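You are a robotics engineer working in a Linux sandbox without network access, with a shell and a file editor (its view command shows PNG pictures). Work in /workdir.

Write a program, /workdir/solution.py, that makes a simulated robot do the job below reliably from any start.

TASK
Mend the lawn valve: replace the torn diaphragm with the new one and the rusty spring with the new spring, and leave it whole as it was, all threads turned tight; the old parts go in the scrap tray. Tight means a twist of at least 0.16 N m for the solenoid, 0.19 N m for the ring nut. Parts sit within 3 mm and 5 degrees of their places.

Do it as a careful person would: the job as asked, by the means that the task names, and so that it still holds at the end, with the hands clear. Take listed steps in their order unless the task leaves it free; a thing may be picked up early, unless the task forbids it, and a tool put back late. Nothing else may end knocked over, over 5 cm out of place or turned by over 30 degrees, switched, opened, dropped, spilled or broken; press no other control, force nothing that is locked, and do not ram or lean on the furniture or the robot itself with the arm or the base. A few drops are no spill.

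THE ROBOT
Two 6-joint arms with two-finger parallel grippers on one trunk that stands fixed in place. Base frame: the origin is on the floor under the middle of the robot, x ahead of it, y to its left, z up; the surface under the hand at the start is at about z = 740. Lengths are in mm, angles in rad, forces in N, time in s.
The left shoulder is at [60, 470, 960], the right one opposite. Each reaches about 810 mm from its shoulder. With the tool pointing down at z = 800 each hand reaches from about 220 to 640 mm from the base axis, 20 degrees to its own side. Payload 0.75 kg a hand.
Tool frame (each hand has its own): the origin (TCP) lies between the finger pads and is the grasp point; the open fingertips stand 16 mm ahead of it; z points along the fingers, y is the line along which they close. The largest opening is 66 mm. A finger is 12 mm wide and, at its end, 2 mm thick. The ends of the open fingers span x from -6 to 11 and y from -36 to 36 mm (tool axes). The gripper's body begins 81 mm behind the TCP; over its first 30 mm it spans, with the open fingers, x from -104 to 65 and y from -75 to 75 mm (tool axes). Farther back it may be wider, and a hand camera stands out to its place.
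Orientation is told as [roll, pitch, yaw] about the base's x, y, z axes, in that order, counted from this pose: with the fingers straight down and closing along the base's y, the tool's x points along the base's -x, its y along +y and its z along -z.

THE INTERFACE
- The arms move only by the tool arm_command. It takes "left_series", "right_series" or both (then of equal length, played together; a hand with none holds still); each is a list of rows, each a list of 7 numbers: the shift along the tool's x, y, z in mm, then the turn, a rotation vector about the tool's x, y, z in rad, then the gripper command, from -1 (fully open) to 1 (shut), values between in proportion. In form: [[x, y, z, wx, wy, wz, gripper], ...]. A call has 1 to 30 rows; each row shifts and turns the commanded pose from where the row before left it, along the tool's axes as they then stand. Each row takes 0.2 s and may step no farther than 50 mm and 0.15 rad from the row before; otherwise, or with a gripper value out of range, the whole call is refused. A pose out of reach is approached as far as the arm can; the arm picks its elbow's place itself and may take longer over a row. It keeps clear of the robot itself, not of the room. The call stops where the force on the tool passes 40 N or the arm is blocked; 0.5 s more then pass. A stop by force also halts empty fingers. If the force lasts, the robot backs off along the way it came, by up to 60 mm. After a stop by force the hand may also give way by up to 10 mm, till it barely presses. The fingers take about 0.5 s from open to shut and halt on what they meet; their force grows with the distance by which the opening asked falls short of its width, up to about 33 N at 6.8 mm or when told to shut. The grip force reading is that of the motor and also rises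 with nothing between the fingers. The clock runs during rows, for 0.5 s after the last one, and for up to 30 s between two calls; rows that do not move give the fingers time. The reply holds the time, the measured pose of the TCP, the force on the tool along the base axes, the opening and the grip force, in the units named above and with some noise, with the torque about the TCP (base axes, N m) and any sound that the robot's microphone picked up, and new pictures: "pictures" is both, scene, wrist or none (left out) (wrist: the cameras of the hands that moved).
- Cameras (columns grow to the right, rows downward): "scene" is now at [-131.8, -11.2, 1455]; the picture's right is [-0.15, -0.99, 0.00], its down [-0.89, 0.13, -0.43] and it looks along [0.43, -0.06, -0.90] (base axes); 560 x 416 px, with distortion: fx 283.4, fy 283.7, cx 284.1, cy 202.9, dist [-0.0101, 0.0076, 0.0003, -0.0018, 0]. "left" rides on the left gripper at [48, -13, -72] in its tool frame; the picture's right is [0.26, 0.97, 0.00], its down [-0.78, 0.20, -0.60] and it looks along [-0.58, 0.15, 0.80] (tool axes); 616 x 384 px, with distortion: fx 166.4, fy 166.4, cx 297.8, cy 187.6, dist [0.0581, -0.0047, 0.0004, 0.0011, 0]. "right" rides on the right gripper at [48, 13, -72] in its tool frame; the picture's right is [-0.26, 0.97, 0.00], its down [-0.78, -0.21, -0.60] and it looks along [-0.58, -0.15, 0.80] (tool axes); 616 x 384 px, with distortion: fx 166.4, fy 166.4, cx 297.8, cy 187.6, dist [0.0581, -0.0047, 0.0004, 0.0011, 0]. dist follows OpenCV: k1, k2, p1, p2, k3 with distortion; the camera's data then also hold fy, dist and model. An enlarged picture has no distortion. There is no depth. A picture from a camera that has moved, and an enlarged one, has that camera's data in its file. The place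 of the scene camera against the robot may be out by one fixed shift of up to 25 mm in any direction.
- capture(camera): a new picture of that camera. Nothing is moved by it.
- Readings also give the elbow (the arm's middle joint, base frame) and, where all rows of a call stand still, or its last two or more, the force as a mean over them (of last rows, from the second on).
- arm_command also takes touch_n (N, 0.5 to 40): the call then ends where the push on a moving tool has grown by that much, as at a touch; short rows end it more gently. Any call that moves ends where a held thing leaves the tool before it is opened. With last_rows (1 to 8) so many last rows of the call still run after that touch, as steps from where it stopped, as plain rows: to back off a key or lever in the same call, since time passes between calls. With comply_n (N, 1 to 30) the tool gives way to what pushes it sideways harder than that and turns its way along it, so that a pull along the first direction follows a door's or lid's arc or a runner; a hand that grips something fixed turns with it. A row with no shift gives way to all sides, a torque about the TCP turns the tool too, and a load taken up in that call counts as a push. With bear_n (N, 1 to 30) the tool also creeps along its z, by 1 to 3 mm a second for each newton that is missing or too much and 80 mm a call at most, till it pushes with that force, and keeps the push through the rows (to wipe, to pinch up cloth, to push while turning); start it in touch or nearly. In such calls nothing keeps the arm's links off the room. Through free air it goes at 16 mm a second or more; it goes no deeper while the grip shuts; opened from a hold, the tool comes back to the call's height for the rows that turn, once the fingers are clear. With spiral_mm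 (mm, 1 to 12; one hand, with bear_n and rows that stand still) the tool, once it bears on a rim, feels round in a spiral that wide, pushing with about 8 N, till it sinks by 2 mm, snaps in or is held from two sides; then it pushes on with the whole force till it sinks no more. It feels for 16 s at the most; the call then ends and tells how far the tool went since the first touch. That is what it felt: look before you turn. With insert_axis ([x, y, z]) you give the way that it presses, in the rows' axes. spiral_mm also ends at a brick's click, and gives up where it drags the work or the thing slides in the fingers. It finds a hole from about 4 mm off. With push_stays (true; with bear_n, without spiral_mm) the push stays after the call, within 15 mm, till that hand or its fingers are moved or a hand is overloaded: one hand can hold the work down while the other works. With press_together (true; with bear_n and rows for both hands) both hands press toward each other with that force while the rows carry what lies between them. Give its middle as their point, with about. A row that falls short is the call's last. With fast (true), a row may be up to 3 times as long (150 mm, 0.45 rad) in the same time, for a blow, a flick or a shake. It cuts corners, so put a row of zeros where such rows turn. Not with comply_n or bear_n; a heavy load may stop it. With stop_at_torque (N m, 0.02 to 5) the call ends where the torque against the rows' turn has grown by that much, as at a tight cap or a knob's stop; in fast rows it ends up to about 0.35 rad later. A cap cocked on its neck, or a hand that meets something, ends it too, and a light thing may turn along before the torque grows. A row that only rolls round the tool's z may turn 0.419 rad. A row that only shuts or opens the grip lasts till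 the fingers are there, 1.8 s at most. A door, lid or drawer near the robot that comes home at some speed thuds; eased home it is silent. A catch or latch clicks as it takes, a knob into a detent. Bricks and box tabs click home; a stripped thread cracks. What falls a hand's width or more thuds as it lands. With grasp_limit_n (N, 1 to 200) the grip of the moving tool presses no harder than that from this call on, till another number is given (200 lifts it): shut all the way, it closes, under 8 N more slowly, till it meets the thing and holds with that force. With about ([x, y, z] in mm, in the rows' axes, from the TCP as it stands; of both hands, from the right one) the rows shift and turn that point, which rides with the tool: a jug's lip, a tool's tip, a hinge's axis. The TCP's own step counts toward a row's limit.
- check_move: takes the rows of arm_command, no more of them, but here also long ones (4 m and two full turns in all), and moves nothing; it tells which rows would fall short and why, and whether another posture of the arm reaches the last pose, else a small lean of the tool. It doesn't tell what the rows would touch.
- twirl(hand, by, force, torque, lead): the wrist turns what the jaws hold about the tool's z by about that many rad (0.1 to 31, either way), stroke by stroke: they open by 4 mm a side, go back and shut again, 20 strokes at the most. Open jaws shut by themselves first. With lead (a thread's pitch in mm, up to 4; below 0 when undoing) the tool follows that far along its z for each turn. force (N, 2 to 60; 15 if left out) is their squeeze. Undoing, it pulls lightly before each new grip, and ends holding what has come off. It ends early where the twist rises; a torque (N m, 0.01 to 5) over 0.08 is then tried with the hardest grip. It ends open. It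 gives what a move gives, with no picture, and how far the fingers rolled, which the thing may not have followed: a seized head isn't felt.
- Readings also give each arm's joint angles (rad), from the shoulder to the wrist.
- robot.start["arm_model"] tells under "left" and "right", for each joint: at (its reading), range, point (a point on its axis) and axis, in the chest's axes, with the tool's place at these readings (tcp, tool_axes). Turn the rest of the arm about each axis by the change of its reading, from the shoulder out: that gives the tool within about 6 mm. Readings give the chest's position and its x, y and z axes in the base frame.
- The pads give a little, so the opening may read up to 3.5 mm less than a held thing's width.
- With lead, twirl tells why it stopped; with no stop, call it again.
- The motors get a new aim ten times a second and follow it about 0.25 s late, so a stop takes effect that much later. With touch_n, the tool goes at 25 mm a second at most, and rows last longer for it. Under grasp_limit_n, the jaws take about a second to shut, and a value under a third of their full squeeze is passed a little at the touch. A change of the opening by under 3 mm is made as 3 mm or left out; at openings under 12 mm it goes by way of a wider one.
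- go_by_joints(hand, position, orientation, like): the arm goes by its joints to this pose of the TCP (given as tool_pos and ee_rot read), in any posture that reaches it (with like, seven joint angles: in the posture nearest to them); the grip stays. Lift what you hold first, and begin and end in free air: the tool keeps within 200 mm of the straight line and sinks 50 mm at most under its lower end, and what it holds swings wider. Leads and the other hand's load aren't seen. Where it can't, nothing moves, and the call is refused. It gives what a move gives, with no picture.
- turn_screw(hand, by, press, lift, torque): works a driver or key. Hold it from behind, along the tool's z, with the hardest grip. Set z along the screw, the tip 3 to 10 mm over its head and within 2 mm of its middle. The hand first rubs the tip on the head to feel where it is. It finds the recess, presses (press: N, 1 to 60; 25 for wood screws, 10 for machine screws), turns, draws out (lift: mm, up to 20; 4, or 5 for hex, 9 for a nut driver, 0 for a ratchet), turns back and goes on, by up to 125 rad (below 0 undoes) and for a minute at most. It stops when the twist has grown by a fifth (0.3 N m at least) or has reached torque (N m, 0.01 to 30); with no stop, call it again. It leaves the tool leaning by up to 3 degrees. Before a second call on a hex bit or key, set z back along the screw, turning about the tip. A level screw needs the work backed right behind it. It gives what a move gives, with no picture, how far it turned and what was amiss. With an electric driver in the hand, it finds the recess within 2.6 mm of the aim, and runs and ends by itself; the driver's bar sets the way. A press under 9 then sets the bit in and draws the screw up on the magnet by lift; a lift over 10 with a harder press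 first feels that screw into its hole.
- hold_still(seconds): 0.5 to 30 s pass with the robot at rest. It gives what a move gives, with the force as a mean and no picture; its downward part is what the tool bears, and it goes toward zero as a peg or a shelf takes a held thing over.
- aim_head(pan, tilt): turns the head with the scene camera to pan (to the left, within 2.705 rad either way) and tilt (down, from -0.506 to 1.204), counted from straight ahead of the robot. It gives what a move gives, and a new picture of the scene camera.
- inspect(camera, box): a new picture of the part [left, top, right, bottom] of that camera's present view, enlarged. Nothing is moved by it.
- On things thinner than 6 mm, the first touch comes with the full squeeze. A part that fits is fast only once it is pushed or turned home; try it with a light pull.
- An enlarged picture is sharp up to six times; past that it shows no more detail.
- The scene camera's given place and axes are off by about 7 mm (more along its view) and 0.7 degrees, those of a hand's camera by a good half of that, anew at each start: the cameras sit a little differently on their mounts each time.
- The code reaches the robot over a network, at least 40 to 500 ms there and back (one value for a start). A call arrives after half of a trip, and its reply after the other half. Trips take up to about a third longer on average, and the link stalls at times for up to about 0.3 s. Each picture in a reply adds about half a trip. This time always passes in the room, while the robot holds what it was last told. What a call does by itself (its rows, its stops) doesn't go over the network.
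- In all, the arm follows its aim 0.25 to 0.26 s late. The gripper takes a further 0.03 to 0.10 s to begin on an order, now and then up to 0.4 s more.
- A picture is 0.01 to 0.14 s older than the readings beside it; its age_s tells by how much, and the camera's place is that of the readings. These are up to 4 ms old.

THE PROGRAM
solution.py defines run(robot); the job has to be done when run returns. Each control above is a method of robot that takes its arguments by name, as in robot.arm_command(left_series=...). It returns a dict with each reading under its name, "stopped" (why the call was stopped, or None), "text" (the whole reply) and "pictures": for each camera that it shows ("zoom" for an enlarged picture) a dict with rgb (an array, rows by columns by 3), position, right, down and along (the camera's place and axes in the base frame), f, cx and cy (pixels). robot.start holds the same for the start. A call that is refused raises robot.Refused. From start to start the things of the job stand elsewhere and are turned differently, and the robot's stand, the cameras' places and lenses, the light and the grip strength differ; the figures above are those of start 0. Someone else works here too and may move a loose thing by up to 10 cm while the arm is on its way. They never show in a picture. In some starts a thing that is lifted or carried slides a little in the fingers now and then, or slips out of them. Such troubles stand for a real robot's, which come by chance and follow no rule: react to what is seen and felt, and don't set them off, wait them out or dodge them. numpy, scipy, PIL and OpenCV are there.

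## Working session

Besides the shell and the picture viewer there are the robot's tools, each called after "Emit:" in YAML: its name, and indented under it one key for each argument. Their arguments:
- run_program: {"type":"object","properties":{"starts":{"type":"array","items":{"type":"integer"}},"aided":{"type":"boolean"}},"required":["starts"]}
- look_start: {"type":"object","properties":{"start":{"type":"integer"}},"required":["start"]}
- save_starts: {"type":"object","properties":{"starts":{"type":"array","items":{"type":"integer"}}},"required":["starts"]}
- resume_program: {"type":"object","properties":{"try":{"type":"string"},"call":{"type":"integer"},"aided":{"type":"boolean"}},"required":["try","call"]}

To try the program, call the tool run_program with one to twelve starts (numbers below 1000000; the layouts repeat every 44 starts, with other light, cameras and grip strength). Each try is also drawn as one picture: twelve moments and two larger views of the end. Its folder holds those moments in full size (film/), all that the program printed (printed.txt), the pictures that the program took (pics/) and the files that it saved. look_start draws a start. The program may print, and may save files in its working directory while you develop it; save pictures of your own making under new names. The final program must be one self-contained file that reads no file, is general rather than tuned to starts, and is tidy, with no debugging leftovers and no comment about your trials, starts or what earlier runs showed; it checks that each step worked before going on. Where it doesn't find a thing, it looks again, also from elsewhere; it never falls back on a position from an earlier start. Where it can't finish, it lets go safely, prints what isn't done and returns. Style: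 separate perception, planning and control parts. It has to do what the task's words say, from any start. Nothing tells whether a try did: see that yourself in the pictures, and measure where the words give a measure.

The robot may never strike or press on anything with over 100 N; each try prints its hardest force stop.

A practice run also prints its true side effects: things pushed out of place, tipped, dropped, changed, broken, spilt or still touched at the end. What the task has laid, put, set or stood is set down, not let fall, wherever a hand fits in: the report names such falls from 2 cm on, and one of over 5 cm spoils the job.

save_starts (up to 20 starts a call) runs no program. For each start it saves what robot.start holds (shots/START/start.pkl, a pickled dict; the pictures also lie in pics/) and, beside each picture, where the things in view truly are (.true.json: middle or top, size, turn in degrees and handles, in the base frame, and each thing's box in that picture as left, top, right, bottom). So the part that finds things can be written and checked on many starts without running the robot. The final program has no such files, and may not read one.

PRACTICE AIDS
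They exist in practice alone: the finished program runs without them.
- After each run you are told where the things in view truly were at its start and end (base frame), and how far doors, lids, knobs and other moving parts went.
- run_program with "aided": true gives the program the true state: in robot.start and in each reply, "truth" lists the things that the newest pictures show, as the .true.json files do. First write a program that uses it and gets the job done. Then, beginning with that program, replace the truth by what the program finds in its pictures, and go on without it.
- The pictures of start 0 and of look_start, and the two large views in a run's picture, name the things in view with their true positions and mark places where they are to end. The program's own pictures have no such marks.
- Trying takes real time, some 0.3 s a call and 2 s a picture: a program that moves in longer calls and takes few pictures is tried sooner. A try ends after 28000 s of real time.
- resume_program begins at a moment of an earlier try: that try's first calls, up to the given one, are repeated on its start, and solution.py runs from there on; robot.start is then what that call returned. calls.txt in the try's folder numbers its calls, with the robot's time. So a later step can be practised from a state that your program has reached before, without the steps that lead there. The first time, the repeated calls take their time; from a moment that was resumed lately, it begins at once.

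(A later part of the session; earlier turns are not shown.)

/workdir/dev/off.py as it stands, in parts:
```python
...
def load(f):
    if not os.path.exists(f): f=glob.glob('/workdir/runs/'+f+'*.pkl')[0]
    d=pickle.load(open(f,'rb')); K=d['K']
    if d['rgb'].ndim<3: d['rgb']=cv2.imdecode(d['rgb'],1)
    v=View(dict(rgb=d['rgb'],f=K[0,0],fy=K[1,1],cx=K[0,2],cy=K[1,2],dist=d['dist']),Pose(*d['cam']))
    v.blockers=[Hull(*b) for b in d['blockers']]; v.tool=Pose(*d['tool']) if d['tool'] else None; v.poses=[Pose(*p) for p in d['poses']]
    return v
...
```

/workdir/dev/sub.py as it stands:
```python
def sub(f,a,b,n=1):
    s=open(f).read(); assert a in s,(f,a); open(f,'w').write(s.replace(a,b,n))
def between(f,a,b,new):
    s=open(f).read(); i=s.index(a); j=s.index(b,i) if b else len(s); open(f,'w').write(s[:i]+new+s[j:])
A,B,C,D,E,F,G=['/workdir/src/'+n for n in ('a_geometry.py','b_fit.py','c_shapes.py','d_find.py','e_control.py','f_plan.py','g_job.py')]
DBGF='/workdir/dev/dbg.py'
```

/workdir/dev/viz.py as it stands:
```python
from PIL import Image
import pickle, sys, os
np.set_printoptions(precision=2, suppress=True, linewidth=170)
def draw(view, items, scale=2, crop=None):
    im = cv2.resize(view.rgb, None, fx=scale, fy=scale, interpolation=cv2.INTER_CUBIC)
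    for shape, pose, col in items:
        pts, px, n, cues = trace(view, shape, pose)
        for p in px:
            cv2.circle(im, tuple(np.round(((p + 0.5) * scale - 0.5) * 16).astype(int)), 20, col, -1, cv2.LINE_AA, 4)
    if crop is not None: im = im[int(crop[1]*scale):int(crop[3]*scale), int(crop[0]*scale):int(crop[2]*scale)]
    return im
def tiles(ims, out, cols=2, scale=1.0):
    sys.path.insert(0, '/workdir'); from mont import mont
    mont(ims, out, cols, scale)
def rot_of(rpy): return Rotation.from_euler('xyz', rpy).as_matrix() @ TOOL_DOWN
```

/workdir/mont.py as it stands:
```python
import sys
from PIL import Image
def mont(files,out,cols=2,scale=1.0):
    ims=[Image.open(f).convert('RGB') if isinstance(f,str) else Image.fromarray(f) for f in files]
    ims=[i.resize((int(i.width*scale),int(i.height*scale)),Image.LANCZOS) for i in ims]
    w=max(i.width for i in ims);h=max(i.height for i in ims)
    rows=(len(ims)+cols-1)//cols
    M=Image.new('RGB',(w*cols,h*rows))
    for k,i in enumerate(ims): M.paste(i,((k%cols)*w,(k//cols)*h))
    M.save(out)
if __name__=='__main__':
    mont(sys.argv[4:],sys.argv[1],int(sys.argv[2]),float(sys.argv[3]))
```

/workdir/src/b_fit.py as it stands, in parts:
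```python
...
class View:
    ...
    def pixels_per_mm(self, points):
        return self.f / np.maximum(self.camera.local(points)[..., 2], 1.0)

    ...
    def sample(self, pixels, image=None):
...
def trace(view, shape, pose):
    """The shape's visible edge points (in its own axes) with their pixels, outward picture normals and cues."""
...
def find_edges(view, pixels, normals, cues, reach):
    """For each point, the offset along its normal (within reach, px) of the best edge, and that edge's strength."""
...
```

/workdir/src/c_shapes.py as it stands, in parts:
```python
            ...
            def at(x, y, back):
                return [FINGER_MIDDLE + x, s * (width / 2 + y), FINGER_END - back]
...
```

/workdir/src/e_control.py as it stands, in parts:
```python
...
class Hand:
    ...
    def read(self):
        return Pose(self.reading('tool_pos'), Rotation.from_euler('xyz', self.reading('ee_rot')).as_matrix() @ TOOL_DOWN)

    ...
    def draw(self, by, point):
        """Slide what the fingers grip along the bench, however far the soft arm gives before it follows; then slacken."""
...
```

Emit:
run_program:
  starts: [0,29,43,3,5,17,24,30]
  aided: true

```text
start 0: the program ran to its end; ended at 1894 s after 1357 calls; force stops 0; side effects: none; picture: runs/033_start0/film.png
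truly, at the start (base frame, mm): lawn valve body middle [305.0, -13.0, 775.0], turned -59.0 degrees; new diaphragm middle [427.0, 162.0, 750.0], turned 12.0 degrees; new spring middle [284.0, 215.0, 760.0], turned -118.0 degrees; valve bonnet middle [305.0, -13.0, 823.0], turned -59.0 degrees; solenoid middle [305.0, -13.0, 856.0], turned -59.0 degrees; ring nut middle [305.0, -13.0, 810.0], turned -59.0 degrees; scrap top [379.0, -317.0, 744.0], turned -100.0 degrees; scrap tray middle [379.0, -317.0, 754.0], turned -100.0 degrees; diffuser middle [210.0, -200.0, 752.0], turned -79.0 degrees; valve spares board middle [304.0, 281.0, 744.0], turned -77.0 degrees; leaflet middle [667.0, -93.0, 873.0], turned -90.0 degrees; diffuser middle [410.0, -520.0, 752.0], turned -4.0 degrees
truly, at the end (base frame, mm): lawn valve body middle [305.0, -13.0, 775.0], turned -59.0 degrees; new diaphragm middle [427.0, 162.0, 750.0], turned 12.0 degrees; new spring middle [284.0, 215.0, 760.0], turned -118.0 degrees; valve bonnet middle [530.0, 219.0, 759.0], turned 60.0 degrees; solenoid middle [530.0, 219.0, 792.0], turned 60.0 degrees; ring nut middle [530.0, 219.0, 750.0], turned -121.0 degrees; torn diaphragm middle [364.0, -291.0, 754.0], turned 29.0 degrees; rusty spring middle [367.0, -348.0, 755.0], turned -15.0 degrees; scrap top [378.0, -317.0, 744.0], turned -100.0 degrees; diffuser middle [210.0, -200.0, 752.0], turned -79.0 degrees; valve spares board middle [304.0, 281.0, 744.0], turned -77.0 degrees; scrap tray middle [378.0, -317.0, 754.0], turned -100.0 degrees
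Trying again: neither hand can get at the torn diaphragm.
Trying again: neither hand can get at the torn diaphragm.
Trying again: neither hand can get at the torn diaphragm.
Trying again: neither hand can get at the torn diaphragm.
FAILED step 5 scrap the torn diaphragm Trouble('neither hand can get at the torn diaphragm')

start 29: the program ran to its end; ended at 828 s after 725 calls; force stops 0; side effects: none; picture: runs/033_start29/film.png
truly, at the start (base frame, mm): lawn valve body middle [462.0, 27.0, 775.0], turned -81.0 degrees; new diaphragm middle [460.0, 309.0, 758.0], turned -12.0 degrees; new spring middle [372.0, 393.0, 751.0], turned -10.0 degrees; valve bonnet middle [462.0, 27.0, 823.0], turned -81.0 degrees; solenoid middle [462.0, 27.0, 856.0], turned -81.0 degrees; ring nut middle [462.0, 27.0, 810.0], turned -81.0 degrees; scrap top [499.0, -333.0, 744.0], turned -75.0 degrees; diffuser middle [360.0, -150.0, 752.0], turned -79.0 degrees; scrap tray middle [499.0, -333.0, 754.0], turned -75.0 degrees; diffuser middle [560.0, -470.0, 752.0], turned -4.0 degrees
truly, at the end (base frame, mm): lawn valve body middle [414.0, 59.0, 775.0], turned -88.0 degrees; new diaphragm middle [414.0, 59.0, 809.0], turned 1.0 degrees; valve bonnet middle [414.0, 59.0, 823.0], turned -90.0 degrees; solenoid middle [414.0, 59.0, 856.0], turned -90.0 degrees; ring nut middle [414.0, 59.0, 810.0], turned 31.0 degrees; torn diaphragm middle [484.0, -308.0, 754.0], turned -124.0 degrees; rusty spring middle [484.0, -340.0, 755.0], turned -134.0 degrees; scrap top [500.0, -333.0, 744.0], turned -75.0 degrees; valve spares board middle [509.0, 371.0, 744.0], turned -87.0 degrees; scrap tray middle [500.0, -333.0, 754.0], turned -75.0 degrees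; diffuser middle [560.0, -470.0, 752.0], turned -4.0 degrees; diffuser middle [360.0, -150.0, 752.0], turned -79.0 degrees; carbon mini cartridge middle [680.0, -510.0, 783.0], turned 10.0 degrees
Trying again: the fingers closed to 41 mm, not on the ring nut.
Trying again: the left arm was stopped: it fell short.
steps done at 828 s, 725 calls

start 43: the program ran to its end; ended at 994 s after 1044 calls; force stops 0; side effects: none; picture: runs/033_start43/film.png
truly, at the start (base frame, mm): lawn valve body middle [435.0, -9.0, 775.0], turned -114.0 degrees; new diaphragm middle [463.0, 148.0, 750.0], turned 155.0 degrees; new spring middle [547.0, 402.0, 751.0], turned -123.0 degrees; valve bonnet middle [435.0, -9.0, 823.0], turned -114.0 degrees; solenoid middle [435.0, -9.0, 856.0], turned -114.0 degrees; ring nut middle [435.0, -9.0, 810.0], turned -114.0 degrees; scrap top [378.0, -384.0, 744.0], turned -90.0 degrees; diffuser middle [360.0, -200.0, 752.0], turned -79.0 degrees; scrap tray middle [378.0, -384.0, 754.0], turned -90.0 degrees; valve spares board middle [470.0, 280.0, 744.0], turned -90.0 degrees
truly, at the end (base frame, mm): lawn valve body middle [412.0, -39.0, 775.0], turned -115.0 degrees; new diaphragm middle [412.0, -39.0, 810.0], turned 56.0 degrees; new spring middle [412.0, -39.0, 816.0], turned 117.0 degrees; valve bonnet middle [517.0, -156.0, 759.0], turned -64.0 degrees; solenoid middle [517.0, -156.0, 792.0], turned -64.0 degrees; ring nut middle [517.0, -155.0, 750.0], turned 113.0 degrees; torn diaphragm middle [370.0, -359.0, 753.0], turned -31.0 degrees; rusty spring middle [361.0, -390.0, 755.0], turned -93.0 degrees; scrap top [377.0, -381.0, 744.0], turned -90.0 degrees; scrap tray middle [377.0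, -381.0, 754.0], turned -90.0 degrees; valve spares board middle [470.0, 280.0, 744.0], turned -90.0 degrees; diffuser middle [360.0, -200.0, 752.0], turned -79.0 degrees; diffuser middle [560.0, -520.0, 752.0], turned -4.0 degrees
Trying again: neither hand can get at the new spring.
Trying again: neither hand can get at the new spring.
Trying again: neither hand can get at the new spring.
Trying again: neither hand can get at the new spring.
FAILED step 7 put in the new spring Trouble('neither hand can get at the new spring')

start 3: the program ran to its end; ended at 1438 s after 971 calls; force stops 0; side effects: none; picture: runs/033_start3/film.png
truly, at the start (base frame, mm): lawn valve body middle [316.0, 8.0, 775.0], turned -75.0 degrees; new spring middle [238.0, 366.0, 760.0], turned -33.0 degrees; valve bonnet middle [316.0, 8.0, 823.0], turned -75.0 degrees; solenoid middle [316.0, 8.0, 856.0], turned -75.0 degrees; ring nut middle [316.0, 8.0, 810.0], turned -75.0 degrees; scrap top [275.0, -297.0, 744.0], turned -68.0 degrees; valve spares board middle [265.0, 288.0, 744.0], turned -100.0 degrees; diffuser middle [210.0, -150.0, 752.0], turned -79.0 degrees; scrap tray middle [275.0, -297.0, 754.0], turned -68.0 degrees; leaflet middle [639.0, 4.0, 873.0], turned -93.0 degrees; diffuser middle [410.0, -470.0, 752.0], turned -4.0 degrees; carbon mini cartridge middle [530.0, -510.0, 783.0], turned 10.0 degrees
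truly, at the end (base frame, mm): lawn valve body middle [315.0, 9.0, 775.0], turned -75.0 degrees; new spring middle [238.0, 366.0, 760.0], turned -33.0 degrees; valve bonnet middle [430.0, 148.0, 759.0], turned -135.0 degrees; solenoid middle [430.0, 148.0, 792.0], turned -135.0 degrees; ring nut middle [430.0, 148.0, 750.0], turned 46.0 degrees; torn diaphragm middle [277.0, -318.0, 753.0], turned -1.0 degrees; rusty spring middle [251.0, -300.0, 755.0], turned -75.0 degrees; scrap top [277.0, -299.0, 744.0], turned -68.0 degrees; diffuser middle [210.0, -150.0, 752.0], turned -79.0 degrees; scrap tray middle [277.0, -299.0, 754.0], turned -68.0 degrees; valve spares board middle [265.0, 288.0, 744.0], turned -100.0 degrees; diffuser middle [410.0, -470.0, 752.0], turned -4.0 degrees; leaflet middle [639.0, 4.0, 873.0], turned -93.0 degrees
Trying again: the valve is not where it was.
Trying again: the valve is not where it was.
Trying again: the valve is not where it was.
Trying again: the torn diaphragm is nowhere to be seen.
FAILED step 5 scrap the torn diaphragm Trouble('it does not come to an end')

start 5: the program ran to its end; ended at 671 s after 731 calls; force stops 0; side effects: none; picture: runs/033_start5/film.png
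truly, at the start (base frame, mm): lawn valve body middle [350.0, 146.0, 775.0], turned -80.0 degrees; new diaphragm middle [304.0, 478.0, 755.0], turned 145.0 degrees; new spring middle [283.0, 398.0, 751.0], turned 26.0 degrees; valve bonnet middle [350.0, 146.0, 823.0], turned -80.0 degrees; solenoid middle [350.0, 146.0, 856.0], turned -80.0 degrees; ring nut middle [350.0, 146.0, 810.0], turned -80.0 degrees; scrap top [318.0, -189.0, 744.0], turned -87.0 degrees; diffuser middle [210.0, 0.0, 752.0], turned -79.0 degrees; scrap tray middle [318.0, -189.0, 754.0], turned -87.0 degrees; valve spares board middle [368.0, 533.0, 744.0], turned -77.0 degrees; leaflet middle [664.0, 152.0, 873.0], turned -93.0 degrees; orange lead middle [722.0, 512.0, 752.0]; diffuser middle [410.0, -320.0, 752.0], turned -4.0 degrees; orange plug middle [704.0, 613.0, 755.0], turned -139.0 degrees
truly, at the end (base frame, mm): lawn valve body middle [350.0, 146.0, 775.0], turned -80.0 degrees; new diaphragm middle [304.0, 478.0, 755.0], turned 145.0 degrees; new spring middle [283.0, 398.0, 751.0], turned 26.0 degrees; valve bonnet middle [477.0, 233.0, 759.0], turned -116.0 degrees; solenoid middle [477.0, 233.0, 792.0], turned -116.0 degrees; ring nut middle [477.0, 233.0, 750.0], turned 60.0 degrees; torn diaphragm middle [314.0, -163.0, 754.0], turned -158.0 degrees; rusty spring middle [317.0, -221.0, 755.0], turned -134.0 degrees; scrap top [318.0, -188.0, 744.0], turned -87.0 degrees; valve spares board middle [368.0, 533.0, 744.0], turned -77.0 degrees; diffuser middle [410.0, -320.0, 752.0], turned -4.0 degrees; carbon mini cartridge middle [530.0, -360.0, 783.0], turned 10.0 degrees; scrap tray middle [318.0, -188.0, 754.0], turned -87.0 degrees; orange lead middle [722.0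, 512.0, 752.0]; orange plug middle [704.0, 613.0, 755.0], turned -139.0 degrees; orange plug middle [740.0, 613.0, 755.0], turned -56.0 degrees
Trying again: neither hand can get at the torn diaphragm.
Trying again: neither hand can get at the torn diaphragm.
Trying again: neither hand can get at the torn diaphragm.
Trying again: neither hand can get at the torn diaphragm.
FAILED step 5 scrap the torn diaphragm Trouble('neither hand can get at the torn diaphragm')

start 17: the program ran to its end; ended at 696 s after 603 calls; force stops 0; side effects: none; picture: runs/033_start17/film.png
truly, at the start (base frame, mm): lawn valve body middle [485.0, 79.0, 775.0], turned -97.0 degrees; new diaphragm middle [231.0, 251.0, 758.0], turned 74.0 degrees; new spring middle [301.0, 88.0, 751.0], turned 171.0 degrees; valve bonnet middle [485.0, 79.0, 823.0], turned -97.0 degrees; solenoid middle [485.0, 79.0, 856.0], turned -97.0 degrees; ring nut middle [485.0, 79.0, 810.0], turned -97.0 degrees; scrap top [638.0, -253.0, 744.0], turned -33.0 degrees; diffuser middle [537.0, -170.0, 752.0], turned -34.0 degrees; valve spares board middle [215.0, 202.0, 744.0], turned -31.0 degrees; scrap tray middle [638.0, -253.0, 754.0], turned -33.0 degrees
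truly, at the end (base frame, mm): lawn valve body middle [485.0, 79.0, 775.0], turned -97.0 degrees; new diaphragm middle [485.0, 79.0, 809.0], turned -118.0 degrees; valve bonnet middle [485.0, 79.0, 823.0], turned -98.0 degrees; solenoid middle [485.0, 79.0, 856.0], turned -98.0 degrees; ring nut middle [485.0, 79.0, 810.0], turned 21.0 degrees; torn diaphragm middle [624.0, -270.0, 754.0], turned 174.0 degrees; rusty spring middle [618.0, -238.0, 755.0], turned 26.0 degrees; scrap top [640.0, -252.0, 744.0], turned -32.0 degrees; orange plug middle [453.0, 613.0, 755.0], turned -94.0 degrees; orange plug middle [479.0, 638.0, 755.0], turned -11.0 degrees; orange lead middle [537.0, 554.0, 752.0]; green plug middle [502.0, 661.0, 755.0], turned -48.0 degrees; valve spares board middle [215.0, 202.0, 744.0], turned -31.0 degrees; green plug middle [527.0, 686.0, 755.0], turned 44.0 degrees; green lead middle [585.0, 603.0, 752.0]; second lead board middle [573.0, 615.0, 744.0], turned -45.0 degrees
steps done at 696 s, 603 calls

start 24: the program ran to its end; ended at 832 s after 762 calls; force stops 0; side effects: none; picture: runs/033_start24/film.png
truly, at the start (base frame, mm): lawn valve body middle [450.0, 124.0, 775.0], turned -79.0 degrees; new diaphragm middle [437.0, 350.0, 758.0], turned 46.0 degrees; new spring middle [539.0, 323.0, 750.0], turned -123.0 degrees; valve bonnet middle [450.0, 124.0, 823.0], turned -79.0 degrees; solenoid middle [450.0, 124.0, 856.0], turned -79.0 degrees; ring nut middle [450.0, 124.0, 810.0], turned -79.0 degrees; scrap top [479.0, -247.0, 744.0], turned -117.0 degrees; diffuser middle [310.0, -100.0, 752.0], turned -79.0 degrees; valve spares board middle [459.0, 359.0, 744.0], turned -125.0 degrees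; scrap tray middle [479.0, -247.0, 754.0], turned -117.0 degrees
truly, at the end (base frame, mm): lawn valve body middle [449.0, 125.0, 775.0], turned -79.0 degrees; valve bonnet middle [450.0, 125.0, 823.0], turned -78.0 degrees; solenoid middle [450.0, 125.0, 856.0], turned -78.0 degrees; ring nut middle [449.0, 125.0, 810.0], turned 43.0 degrees; torn diaphragm middle [497.0, -220.0, 754.0], turned -173.0 degrees; rusty spring middle [476.0, -273.0, 755.0], turned -167.0 degrees; scrap top [480.0, -246.0, 744.0], turned -117.0 degrees; valve spares board middle [456.0, 358.0, 744.0], turned -126.0 degrees; diffuser middle [510.0, -420.0, 752.0], turned -4.0 degrees; scrap tray middle [480.0, -246.0, 754.0], turned -117.0 degrees; carbon mini cartridge middle [630.0, -460.0, 783.0], turned 10.0 degrees; diffuser middle [310.0, -100.0, 752.0], turned -79.0 degrees
Trying again: the left hand did not get within [ 2.7 -1.8 -0.9] mm of its place.
steps done at 832 s, 762 calls

start 30: the program ran to its end; ended at 123 s after 88 calls; force stops 0; side effects: none; picture: runs/033_start30/film.png
truly, at the start (base frame, mm): lawn valve body middle [488.0, 124.0, 775.0], turned -32.0 degrees; new diaphragm middle [496.0, 350.0, 756.0], turned 95.0 degrees; new spring middle [357.0, 394.0, 750.0], turned 71.0 degrees; valve bonnet middle [488.0, 124.0, 823.0], turned -32.0 degrees; solenoid middle [488.0, 124.0, 856.0], turned -32.0 degrees; ring nut middle [488.0, 124.0, 810.0], turned -32.0 degrees; scrap top [383.0, -281.0, 744.0], turned -77.0 degrees; diffuser middle [310.0, -100.0, 752.0], turned -79.0 degrees; scrap tray middle [383.0, -281.0, 754.0], turned -77.0 degrees; leaflet middle [752.0, 43.0, 873.0], turned -89.0 degrees; valve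 spares board middle [454.0, 434.0, 744.0], turned -111.0 degrees
truly, at the end (base frame, mm): lawn valve body middle [488.0, 124.0, 775.0], turned -32.0 degrees; new diaphragm middle [496.0, 350.0, 756.0], turned 95.0 degrees; new spring middle [357.0, 394.0, 750.0], turned 71.0 degrees; valve bonnet middle [488.0, 124.0, 823.0], turned -32.0 degrees; solenoid middle [488.0, 124.0, 856.0], turned -32.0 degrees; ring nut middle [488.0, 124.0, 810.0], turned -32.0 degrees; scrap top [383.0, -281.0, 744.0], turned -77.0 degrees; leaflet middle [752.0, 43.0, 873.0], turned -89.0 degrees; diffuser middle [510.0, -420.0, 752.0], turned -4.0 degrees; scrap tray middle [383.0, -281.0, 754.0], turned -77.0 degrees; diffuser middle [310.0, -100.0, 752.0], turned -79.0 degrees; valve spares board middle [454.0, 434.0, 744.0], turned -111.0 degrees; carbon mini cartridge middle [630.0, -460.0, 783.0], turned 10.0 degrees
Trying again: the solenoid is not where it belongs.
Trying again: the solenoid is not where it belongs.
Trying again: the solenoid is not where it belongs.
Trying again: the solenoid is not where it belongs.
FAILED step 2 bring the valve within easy reach Trouble('the solenoid is not where it belongs')
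```

```bash
cd /workdir
for s in 0 5; do echo == $s; grep "step 5" -A60 runs/033_start$s/log.txt | grep -v "plate\|settle took\|gripped\|lookouts" | grep -n "set_down right" -A12 | cut -c1-170 | head -14; done; echo == 43;  grep "step 7" -A50 runs/033_start43/log.txt | grep "insert" -A16 | grep -v "plate"| cut -c1-170; echo == 30; grep "step 2" -A8 runs/033_start30/log.txt | cut -c1-170
```

```text
== 0
14:[ 289  447] > set_down right  
15-[ 293  452]  fit_held torn diaphragm pinch [-3.4 -0.6 15.4] d [-3.2  0.2  1.7] lean -15.7 was -9.9 share 0.70 77 w 11.4 T[367, -287, 792] y30.0 t1
16-[ 299  460]  lowered short 0.3 in 5 calls, off [-0.2  1. ]
17-[ 299  460]   right [ 361.8 -290.   770.6] tilt [ 11.3 -11.8] w 11.4 10.6 F [-0.1  0.3  5.3] M [-0.04, 0.14, 0.01] lag [ -7  14   5 -22   1 -14] q6 0.61
18-[ 301  463] > find_tray
19-[ 306  468] fit_part torn diaphragm 1 [ 362.8 -289.5  760.3] d [-5.  -4.5  3.8] tilt [ 3.3 -6.8] share 0.58 112 T[364, -291, 754] y29.0 t0
20-[ 310  472] fit_part torn diaphragm 1 [ 397.3 -518.9  742.6] d [-10.7   3.1  -9.9] tilt [-15.2 -16.7] share 0.42 132 T[364, -291, 754] y29.0 t0
21-[ 311  472] fit_part torn diaphragm 1 [ 532.8 -473.4  759.1] d [10.8  2.6  6.6] tilt [-0.  0.] share 0.17 126 T[364, -291, 754] y29.0 t0
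22-[ 312  472] fit_part torn diaphragm 1 [ 420.4 -439.2  747.2] d [-9.6 -1.2 -5.3] tilt [ 0. -0.] share 0.08 132 T[364, -291, 754] y29.0 t0
23-[ 315  477] fit_part torn diaphragm 1 [ 212.6 -193.8  749.6] d [ 0.6 -5.8 -2.9] tilt [  3.4 -11.9] share 0.42 124 T[364, -291, 754] y29.0 t0
24-[ 316  477] fit_part torn diaphragm 1 [379.5 -74.4 755.2] d [-4.5 -6.4  2.6] tilt [ -5.6 -22.3] share 0.38 124 T[364, -291, 754] y29.0 t0
25-[ 317  477] fit_part torn diaphragm 1 [530.6 190.  752.5] d [-5.4 -0.  -0. ] tilt [-18.2  11.8] share 0.31 124 T[364, -291, 754] y29.0 t0
26-[ 320  484] fit_part torn diaphragm 1 [ 397.8 -521.9  741.5] d [  1.8   4.1 -11. ] tilt [15.2 13.9] share 0.47 101 T[364, -291, 754] y29.0 t0
== 5
14:[ 266  290] > set_down right  
15-[ 270  293]  fit_held torn diaphragm pinch [-2.5 -0.9 15.4] d [-2.8 -0.7  3.8] lean -0.8 was 0.1 share 0.71 69 w 11.4 T[317, -159, 791] y-157.0 t1
16-[ 276  298]  lowered short -1.3 in 5 calls, off [0.7 0.2]
17-[ 276  298]   right [ 310.2 -159.   771.5] tilt [ 0.3 -0.5] w 11.4 11.6 F [-0.5  0.4  2.1] M [-0.07, 0.09, 0.04] lag [-2 13  4 -7 -2  0] q6 -0.10
18-[ 278  301] > find_tray
19-[ 283  304] fit_part torn diaphragm 1 [ 311.  -156.8  747.9] d [-1.7  1.  -9.5] tilt [-15.1  -9.9] share 0.51 132 T[314, -163, 754] y-158.0 t0
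20-[ 287  306] fit_part torn diaphragm 1 [ 397.6 -312.6  752.4] d [-10.4   9.4  -1. ] tilt [18.2  9.1] share 0.50 124 T[314, -163, 754] y-158.0 t0
21-[ 288  306] fit_part torn diaphragm 1 [208.5  -7.8 761.5] d [ -1.5 -13.8   8.1] tilt [-18.8   1.5] share 0.51 124 T[314, -163, 754] y-158.0 t0
22-[ 289  306] fit_part torn diaphragm 1 [ 523.  -273.   754.2] d [3.  1.  0.8] tilt [-0. -0.] share 0.12 125 T[314, -163, 754] y-158.0 t0
23-[ 292  309] fit_part torn diaphragm 1 [472.3 217.7 745.9] d [14.3  7.7 -7.5] tilt [-18.1  -5.3] share 0.36 124 T[314, -163, 754] y-158.0 t0
24-[ 293  309] fit_part torn diaphragm 1 [240.6 732.2 753.5] d [-1.4  6.2  0.1] tilt [-18.4   1.3] share 0.33 132 T[314, -163, 754] y-158.0 t0
25-[ 294  309] fit_part torn diaphragm 1 [392.1  61.2 755.3] d [ 0.1 -4.8  1.9] tilt [-0. -0.] share 0.34 127 T[314, -163, 754] y-158.0 t0
26-[ 297  313] fit_part torn diaphragm 1 [ 414.8 -201.   749.9] d [-7.2  3.  -3.5] tilt [-0.  0.] share 0.11 132 T[314, -163, 754] y-158.0 t0
== 43
[ 402  446] > insert new spring
[ 405  450]  fit_held new spring pinch [ 4.6  0.9 14.1] d [ 0.5  0.3 -0.7] lean 1.9 was 0.8 share 0.74 53 w 19.5 T[410, -39, 920] y112.0 t2
[ 407  452]  fit_held new spring pinch [ 5.1  0.9 13.6] d [ 0.5  0.1 -0.5] lean -1.5 was 1.9 share 0.83 54 w 19.5 T[413, -37, 844] y111.0 t2
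[ 425  467]  lowered short -0.1 in 11 calls, off [-0.4  2.3]
[ 425  467]   right [415.8 -35.  832.1] tilt [-0. -2.] w 19.2 9.7 F [-0.4  0.   3.8] M [0.09, 0.08, 0.02] lag [ -2   1  17   4 -12   8] q6 -1.28
[ 427  470] > find_in_valve new spring
[ 432  473]  seated new spring miss [ 0.1 -0.   3.2] share 0.00 128 T[412, -39, 816] y117.0 t0 T[412, -39, 775] y-115.0 t0
[ 432  473]  fit_part new spring 2 [412.6 -34.7 819.5] d [ 0.2 -0.1 -6.5] tilt [-0.1  0.4] share 0.50 128 T[412, -39, 816] y117.0 t0
[ 432  473] > lookouts 
[ 437  476] fit_part new spring 1 [268.3   6.2 747.2] d [-3.7 -9.8 -6.9] tilt [-4.4 93. ] share 0.65 37 T[412, -39, 816] y117.0 t0
[ 438  476] fit_part new spring 1 [ 504.6 -136.8  745.5] d [-3.4 -8.8 -8.5] tilt [-0.1  0. ] share 0.38 64 T[412, -39, 816] y117.0 t0
[ 439  476] fit_part new spring 1 [ 405.4 -126.8  748.7] d [-18.6   9.2  -5.3] tilt [ 83.3 -24.7] share 0.39 64 T[412, -39, 816] y117.0 t0
[ 442  479] fit_part new spring 1 [428.1 669.  748.6] d [  0.1 -13.   -5.4] tilt [-1.5 -5.8] share 0.64 64 T[412, -39, 816] y117.0 t0
[ 443  479] fit_part new spring 1 [577.3 214.7 756.2] d [ -8.7 -11.3   2.2] tilt [-67.3  61.3] share 0.31 64 T[412, -39, 816] y117.0 t0
== 30
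[  41   50] #### step 2 bring the valve within easy reach
[  43   57] plate [486.1 120.9 740.9] d [-1.4  0.7] yaw 150.3 share 0.71 94 T[488, 124, 775] y-32.0 t0
[  48   62] plate [486.6 125.3 740.5] d [-0.5  3.3] yaw 150.2 share 0.72 94 T[488, 124, 775] y-32.0 t0
[  48   62] plate [486.  127.6 740.5] d [-1.2  5.6] yaw 149.3 share 0.89 91 T[488, 124, 775] y-32.0 t0
[  48   62] TROUBLE in sight_worker the solenoid is not where it belongs
[  53   72] plate [485.9 125.2 740.9] d [-0.2  4.3] yaw 149.9 share 0.80 95 T[488, 124, 775] y-32.0 t0
[  58   77] plate [486.6 126.6 740.2] d [-0.9  4.1] yaw 150.2 share 0.72 92 T[488, 124, 775] y-32.0 t0
[  58   77] plate [486.4 128.7 740.2] d [-1.2  6.3] yaw 149.3 share 0.89 91 T[488, 124, 775] y-32.0 t0
[  58   77] TROUBLE in sight_worker the solenoid is not where it belongs
```

```bash
cd /workdir && echo == 29; head -12 runs/033_start29/log.txt | cut -c1-150; grep "step 2" -A34 runs/033_start29/log.txt | cut -c1-200; echo == 3; grep -B3 "TROUBLE" runs/033_start3/log.txt | cut -c1-170 | head -16
```

```text
== 29
[   0    0] #### step 0 find the valve
[   4    6] whole [439.6  25.4 754.5] tilt [ 0.7 -1.2] share 0.70 T[462, 27, 775] y-81.0 t0
[   4    6] > introduce left 
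[   8   11]  whole [484.4  31.2 741.4] tilt [ 3.6 -6.1] share 0.99 T[462, 27, 775] y-81.0 t0
[  14   18] > introduce right 
[  19   28]  whole [450.8  32.7 743.2] tilt [1.3 1.6] share 1.00 T[462, 27, 775] y-81.0 t0
[  25   35] === stash 1 at call 25
[  25   35] #### step 1 find the spares and the scrap tray
[  25   35] > find_tray
[  25   35]  > lookouts 
[  30   42] > lookouts 
[  35   44] fit_part new diaphragm 1 [471.6 300.4 740.8] d [ 3.6  2.4 -6.3] tilt [ 0.2 -0.2] share 0.98 128 T[460, 309, 758] y-12.0 t0
[  52   54] #### step 2 bring the valve within easy reach
[  54   58] plate [465.   24.6 737.6] d [4.9 8. ] yaw 91.8 share 0.66 94 T[462, 27, 775] y-81.0 t0
[  59   63] plate [463.9  20.7 740. ] d [1.5 0.1] yaw 91.8 share 1.00 90 T[462, 27, 775] y-81.0 t0
[  59   63] plate [461.   20.5 740. ] d [-1.4 -0. ] yaw 91.7 share 1.00 78 T[462, 27, 775] y-81.0 t0
[  59   63] sighted [462.5  20.6 740. ] twist [-7.7  0.4] mount [ 46.9 -13.7 -68.2] [ 0.   0.2 -0.1] dist 603
[  66   76] gripped left [462.1  21.6 820.2] tilt [-3.9 -3.6] w 58.0 33.1 F [-4.2  4.7  0.4] M [0.0, -0.26, -0.06] lag [ -3 -24  29   3 -17   8] q6 0.04
[  75   84] drawn by [-24.   26.8  -0. ] in 9 left [436.8  47.2 820.4] tilt [-4.4 -4.1] w 57.8 32.7 F [-4.   7.1 -0.8] M [-0.52, 0.01, -0.2] lag [-3 -7 -3  1 10  5] q6 0.05
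[  79   89] plate [437.8  45.4 740. ] d [ 0.6 -0.7] yaw 92.3 share 1.00 94 T[437, 53, 775] y-81.0 t0
[  84   94] plate [440.1  47.2 739.7] d [-0.2  0.8] yaw 92.4 share 1.00 91 T[437, 53, 775] y-81.0 t0
[  84   94] plate [439.7  47.  739.7] d [-0.6  0.6] yaw 92.3 share 1.00 93 T[437, 53, 775] y-81.0 t0
[  84   94] sighted [439.9  47.1 739.7] twist [-6.8  0.3] mount [ 46.8 -13.6 -68.3] [ 0.   0.2 -0.1] dist 568
[  84   94] === stash 3 at call 84
[  84   94] #### step 3 take off the ring nut and the bonnet
[  84   94] > unscrew_nut
[  88  103]  plate [439.9  47.3 739.7] d [0.  0.2] yaw 92.3 share 1.00 94 T[437, 53, 775] y-81.0 t0
[  90  104]  plate [440.   47.  739.7] d [ 0.  -0.3] yaw 92.4 share 1.00 64 T[437, 53, 775] y-81.0 t0
[ 105  121]  settle took 12
[ 107  124]  TROUBLE in squeeze the fingers closed to 41 mm, not on the ring nut
[ 109  127] > unscrew_nut
[ 112  136]  plate [438.1  49.2 739.7] d [-1.9  2.3] yaw 93.1 share 0.16 93 T[414, 58, 775] y-88.0 t0
[ 112  136]  > find_valve
[ 112  136]   > lookouts 
[ 116  140]   plate [416.4  55.9 739.7] d [ 0.4 -0.1] yaw 84.5 share 1.00 98 T[414, 58, 775] y-88.0 t0
[ 118  143]  plate [416.2  53.8 739.7] d [-0.2 -2.1] yaw 84.6 share 1.00 96 T[414, 58, 775] y-88.0 t0
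[ 120  145]  plate [417.2  52.1 739.7] d [ 1.  -1.7] yaw 84.7 share 1.00 62 T[414, 58, 775] y-88.0 t0
[ 136  163]  gripped left [416.5  52.4 819.2] tilt [0.3 0.1] w 58.4 33.4 F [ 1.  -0.5  0.2] M [-0.06, 0.11, 0.03] lag [  0 -28 -12   2   4  -4] q6 -2.74
[ 148  177]  plate [417.5  51.9 739.7] d [ 0.3 -0.2] yaw 84.5 share 0.65 52 T[414, 59, 775] y-88.0 t0
[ 157  185]  settle took 9
[ 159  189]  gripped left [417.2  52.1 821.5] tilt [ 0.1 -0.1] w 58.4 33.4 F [ 1.1 -1.5  1. ] M [0.19, 0.14, 0.12] lag [  0 -25 -10  -3  -2  -7] q6 -2.74
[ 172  204]  settle took 11
[ 174  205]  plate [417.3  51.9 739.7] d [-0.2 -0. ] yaw 84.6 share 0.70 54 T[414, 59, 775] y-88.0 t0
[ 184  217]  gripped left [417.2  52.4 826.5] tilt [ 0.2 -0. ] w 58.4 33.3 F [-2.9  2.4  0.7] M [0.03, -0.15, -0.02] lag [ -1 -27  -8  -3   3  -2] q6 -2.74
[ 189  224]  plate [417.3  52.  739.7] d [-0.   0.1] yaw 84.6 share 0.89 56 T[414, 59, 775] y-88.0 t0
[ 193  230]  gripped left [417.6  51.9 828.5] tilt [-0.1 -0.2] w 58.4 33.3 F [0.  0.2 0.6] M [-0.12, -0.01, -0.08] lag [ -1 -22 -10  -3   9  -5] q6 -2.75
[ 196  237] > take_out bonnet
== 3
[  59   93]  plate [316.8  12.9 742.1] d [ 1.1 -0.2] yaw 106.4 share 0.65 57 T[316, 8, 775] y-75.0 t0
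[  70  109]  gripped left [317.   13.1 820.7] tilt [ 0.2 -0.2] w 57.5 32.5 F [ 2.2 -0.9  0.1] M [0.15, -0.08, -0.08] lag [ -3 -16   6 -18  -1 -11] q6 -2.73
[  74  117]  plate [317.3  13.  742.1] d [0.6 0.1] yaw 106.4 share 0.60 49 T[316, 8, 775] y-75.0 t0
[  74  117]  TROUBLE in unscrew_nut the valve is not where it was
[  76  120] > unscrew_nut
[  78  122]  plate [315.7  13.  742.1] d [-1.1  0.1] yaw 106.4 share 1.00 85 T[315, 8, 775] y-75.0 t0
[  80  124]  plate [316.6  13.  742.1] d [0.9 0.1] yaw 106.4 share 0.60 55 T[315, 8, 775] y-75.0 t0
[  80  124]  TROUBLE in unscrew_nut the valve is not where it was
--
[  86  131]  plate [316.7  13.2 742.1] d [0.8 0. ] yaw 106.4 share 0.65 58 T[315, 8, 775] y-75.0 t0
[ 100  150]  gripped left [317.4  13.  823.8] tilt [0.2 0.2] w 57.8 32.6 F [ 2.9 -5.4 -0.1] M [0.32, -0.33, 0.1] lag [  0 -28  -1  -4   2   0] q6 -2.75
[ 104  157]  plate [316.9  13.5 742.1] d [0.2 0.3] yaw 106.4 share 0.60 50 T[315, 8, 775] y-75.0 t0
[ 104  157]  TROUBLE in unscrew_nut the valve is not where it was
```

```bash
cd /workdir; ls runs/033_start30/*.jpg runs/033_start3/*plate*.jpg | head -12 | tr '\n' ' '; head -8 runs/033_start30/log.txt | cut -c1-140; python3 mont.py /tmp/m.png 4 0.55 runs/033_start30/z_0043_plate0.jpg runs/033_start30/z_0048_plate0.jpg runs/033_start3/z_0074_plate0.jpg runs/033_start3/z_0080_plate0.jpg runs/033_start0/z_0293_held*.jpg runs/033_start0/z_0306_torn*.jpg runs/033_start5/z_0270_held*.jpg runs/033_start5/z_0283_torn*.jpg runs/033_start43/z_0432_seated*.jpg runs/033_start29/z_0054_plate0.jpg runs/033_start29/z_0148_plate0.jpg
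```

```text
runs/033_start3/z_0059_plate0.jpg runs/033_start3/z_0074_plate0.jpg runs/033_start3/z_0080_plate0.jpg runs/033_start3/z_0086_plate0.jpg runs/033_start3/z_0104_plate0.jpg runs/033_start3/z_0110_plate0.jpg runs/033_start3/z_0152_plate0.jpg runs/033_start30/z_0035_new_diaphragm0.jpg runs/033_start30/z_0040_new_spring0.jpg runs/033_start30/z_0041_new_spring0.jpg runs/033_start30/z_0043_plate0.jpg runs/033_start30/z_0048_plate0.jpg [   0    0] #### step 0 find the valve
[   4    7] whole [509.  129.2 727.4] tilt [ 0.1 -0.5] share 1.00 T[488, 124, 775] y-32.0 t0
[   4    7] > introduce left 
[   8   12]  whole [494.4 118.1 740.7] tilt [-0.5 -1.8] share 1.00 T[488, 124, 775] y-32.0 t0
[  14   19] > introduce right 
[  19   30]  whole [491.1 132.4 742.3] tilt [ 1.2 -0.4] share 1.00 T[488, 124, 775] y-32.0 t0
[  25   37] === stash 1 at call 25
[  25   37] #### step 1 find the spares and the scrap tray
```

View /tmp/m.png

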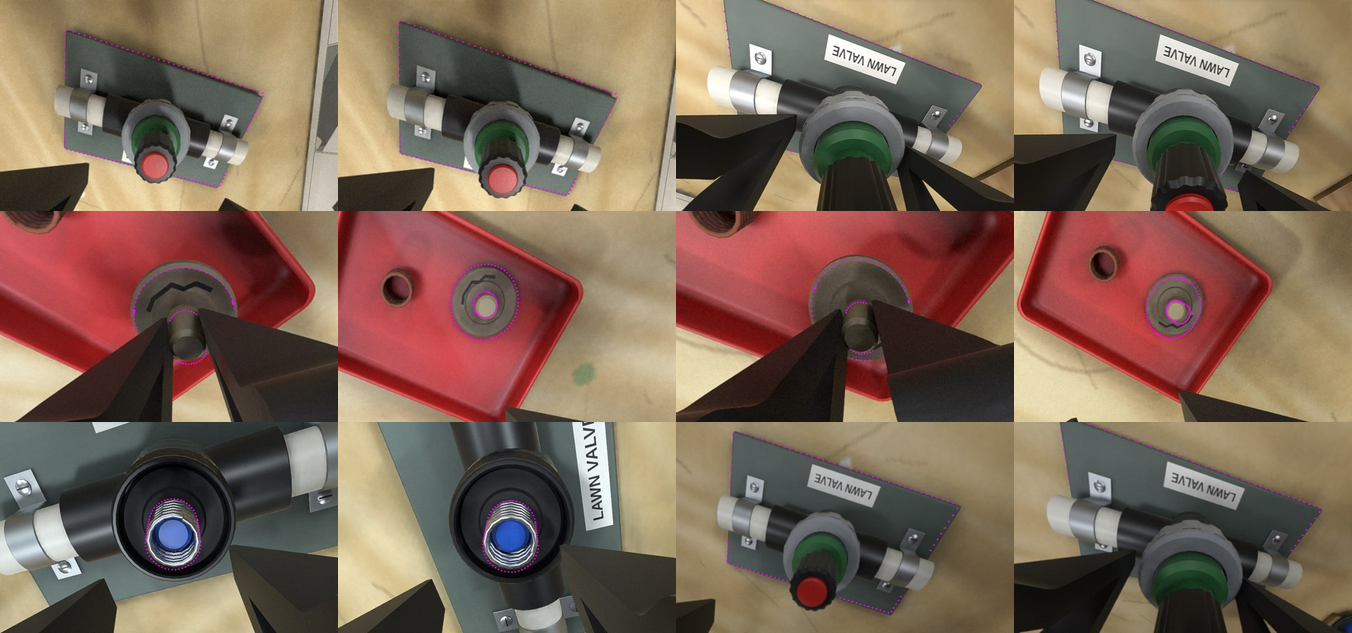

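```bash
cd /workdir && cat > /tmp/a.py <<'EOF'
exec(open('/workdir/dev/off.py').read())
ims=[]
for f,crop in (('033_start30/z_0048_plate0',(90,20,400,170)),('033_start3/z_0074_plate0',(90,0,400,150))):
    v=load(f); P=v.poses[0]
    ims.append(draw(v,[(plate_shape,P,(255,0,255))],2,crop))
    pts,px,n,c=trace(v,plate_shape,P); sc=v.pixels_per_mm(P.at(pts))
    off,st=find_edges(v,px,n,c,4*sc)
    for name,m in (('+y',pts[:,1]>54.9),('-y',pts[:,1]<-54.9),('+x',pts[:,0]>99.9),('-x',pts[:,0]<-99.9)):
        if m.any(): print(name,pts[m][0,2],(off/sc)[m][::2].round(1),st[m][::4].round())
    k=np.flatnonzero(pts[:,2]==0)[15]; print(v.sample(px[k]+np.arange(-14,8,2)[:,None]*n[k]).astype(int).tolist(),sc[k])
tiles(ims,'/tmp/m.png',2)
EOF
python3 /tmp/a.py
```

```text
+y 8.0 [0.1 0.3 0.5 0.5 0.6 0.7 0.7 0.9 1.9 1.7 1.7 1.9 2.  2. ] [50. 41. 42. 46. 34. 34. 35.]
-y 8.0 [-3.7  0.  -0.1 -0.1  0.4  0.9  1.   1.   1.   1.3  1.   0.  -0.5 -0.4 -0.9 -0.5  1.1  0.   0.3  0.1] [38. 23. 23. 19. 22. 18.  7.  9. 11. 12.]
+x 8.0 [-0.3  0.  -0.   0.1  0.7  0.7  0.8] [25. 23. 33. 48.]
-x 8.0 [-1.  -0.5 -0.6  0.7  0.8  1.1  0.5] [33. 25. 26.  8.]Traceback (most recent call last):
  File "/tmp/a.py", line 10, in <module>
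    k=np.flatnonzero(pts[:,2]==0)[15]; print(v.sample(px[k]+np.arange(-14,8,2)[:,None]*n[k]).astype(int).tolist(),sc[k])
      ~~~~~~~~~~~~~~~~~~~~~~~~~~~^^^^
IndexError: index 15 is out of bounds for axis 0 with size 0
```

View /tmp/m.png

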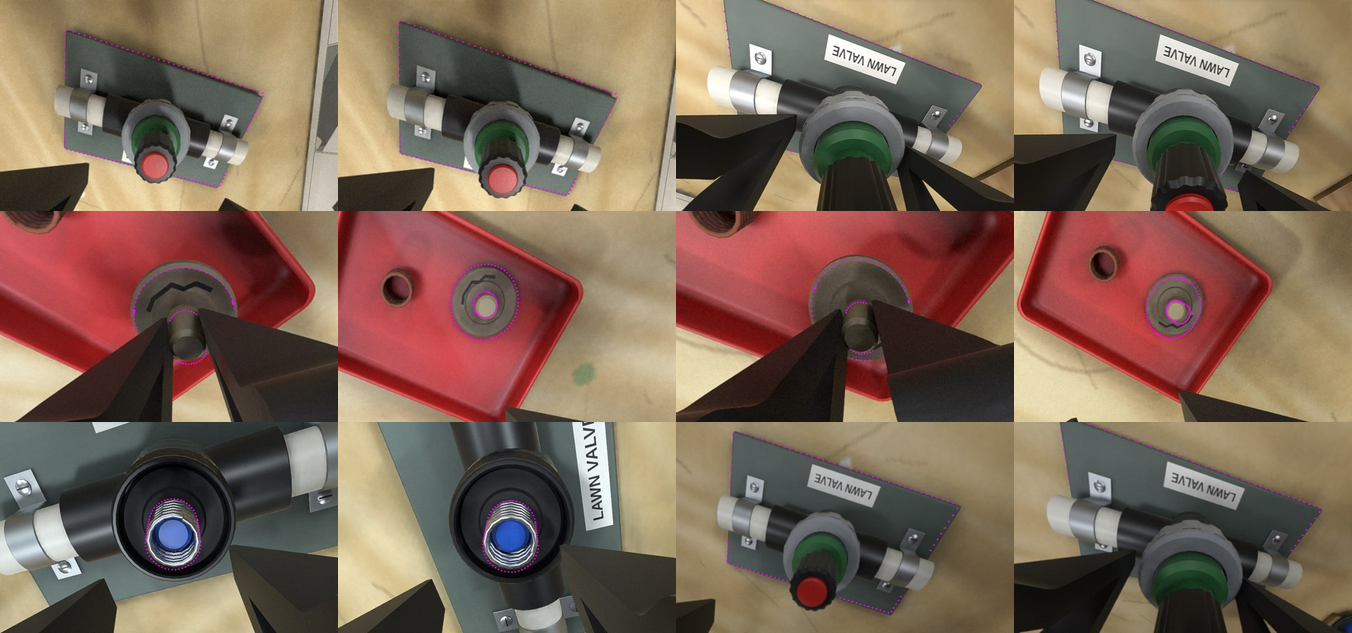

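```bash
cd /workdir && sed -i 's/k=np.flatnonzero(pts\[:,2\]==0)\[15\]; print(\(.*\))$/\n    for k in np.flatnonzero((pts[:,1]*np.sign(P.local(v.camera.p)[1]))>54.9)[[8,20]]: print(\1)/; s/np.arange(-14,8,2)/np.arange(-6,12,1.5)/' /tmp/a.py && python3 /tmp/a.py
```

```text
+y 8.0 [0.1 0.3 0.5 0.5 0.6 0.7 0.7 0.9 1.9 1.7 1.7 1.9 2.  2. ] [50. 41. 42. 46. 34. 34. 35.]
-y 8.0 [-3.7  0.  -0.1 -0.1  0.4  0.9  1.   1.   1.   1.3  1.   0.  -0.5 -0.4 -0.9 -0.5  1.1  0.   0.3  0.1] [38. 23. 23. 19. 22. 18.  7.  9. 11. 12.]
+x 8.0 [-0.3  0.  -0.   0.1  0.7  0.7  0.8] [25. 23. 33. 48.]
-x 8.0 [-1.  -0.5 -0.6  0.7  0.8  1.1  0.5] [33. 25. 26.  8.]
[[54, 54, 44], [45, 43, 31], [48, 44, 29], [60, 54, 35], [82, 73, 51], [108, 95, 72], [129, 114, 87], [140, 124, 94], [146, 129, 98], [150, 132, 100], [152, 135, 102], [155, 137, 104]] 1.9899024287310718
[[63, 66, 59], [52, 54, 45], [44, 41, 31], [43, 37, 25], [53, 45, 29], [69, 59, 40], [88, 75, 53], [103, 88, 63], [115, 98, 71], [122, 104, 74], [128, 109, 78], [132, 113, 81]] 2.0842210283805187
+y 8.0 [ 0.   0.1  0.   0.   0.   0.   0.   0.   0.  -0.   0.   0.   0.   0.   0.   0.   0. ] [45. 33. 33. 39. 46. 41. 42. 49. 46.]
-y 8.0 [0.7] [37.]
+x 8.0 [1.7 1.9 1.9 1.9] [28. 34.]
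-x 8.0 [ 0.  0. -0.] [46. 47.]
[[83, 91, 84], [84, 91, 85], [81, 85, 76], [79, 79, 65], [105, 99, 79], [134, 123, 97], [142, 126, 97], [146, 128, 97], [149, 131, 100], [150, 133, 103], [151, 134, 105], [153, 135, 104]] 2.3076169351395044
[[112, 121, 111], [111, 120, 112], [105, 112, 103], [100, 101, 85], [129, 121, 95], [161, 145, 109], [169, 148, 107], [173, 151, 109], [175, 153, 112], [179, 157, 114], [181, 158, 113], [181, 158, 113]] 2.5037456767166537
```

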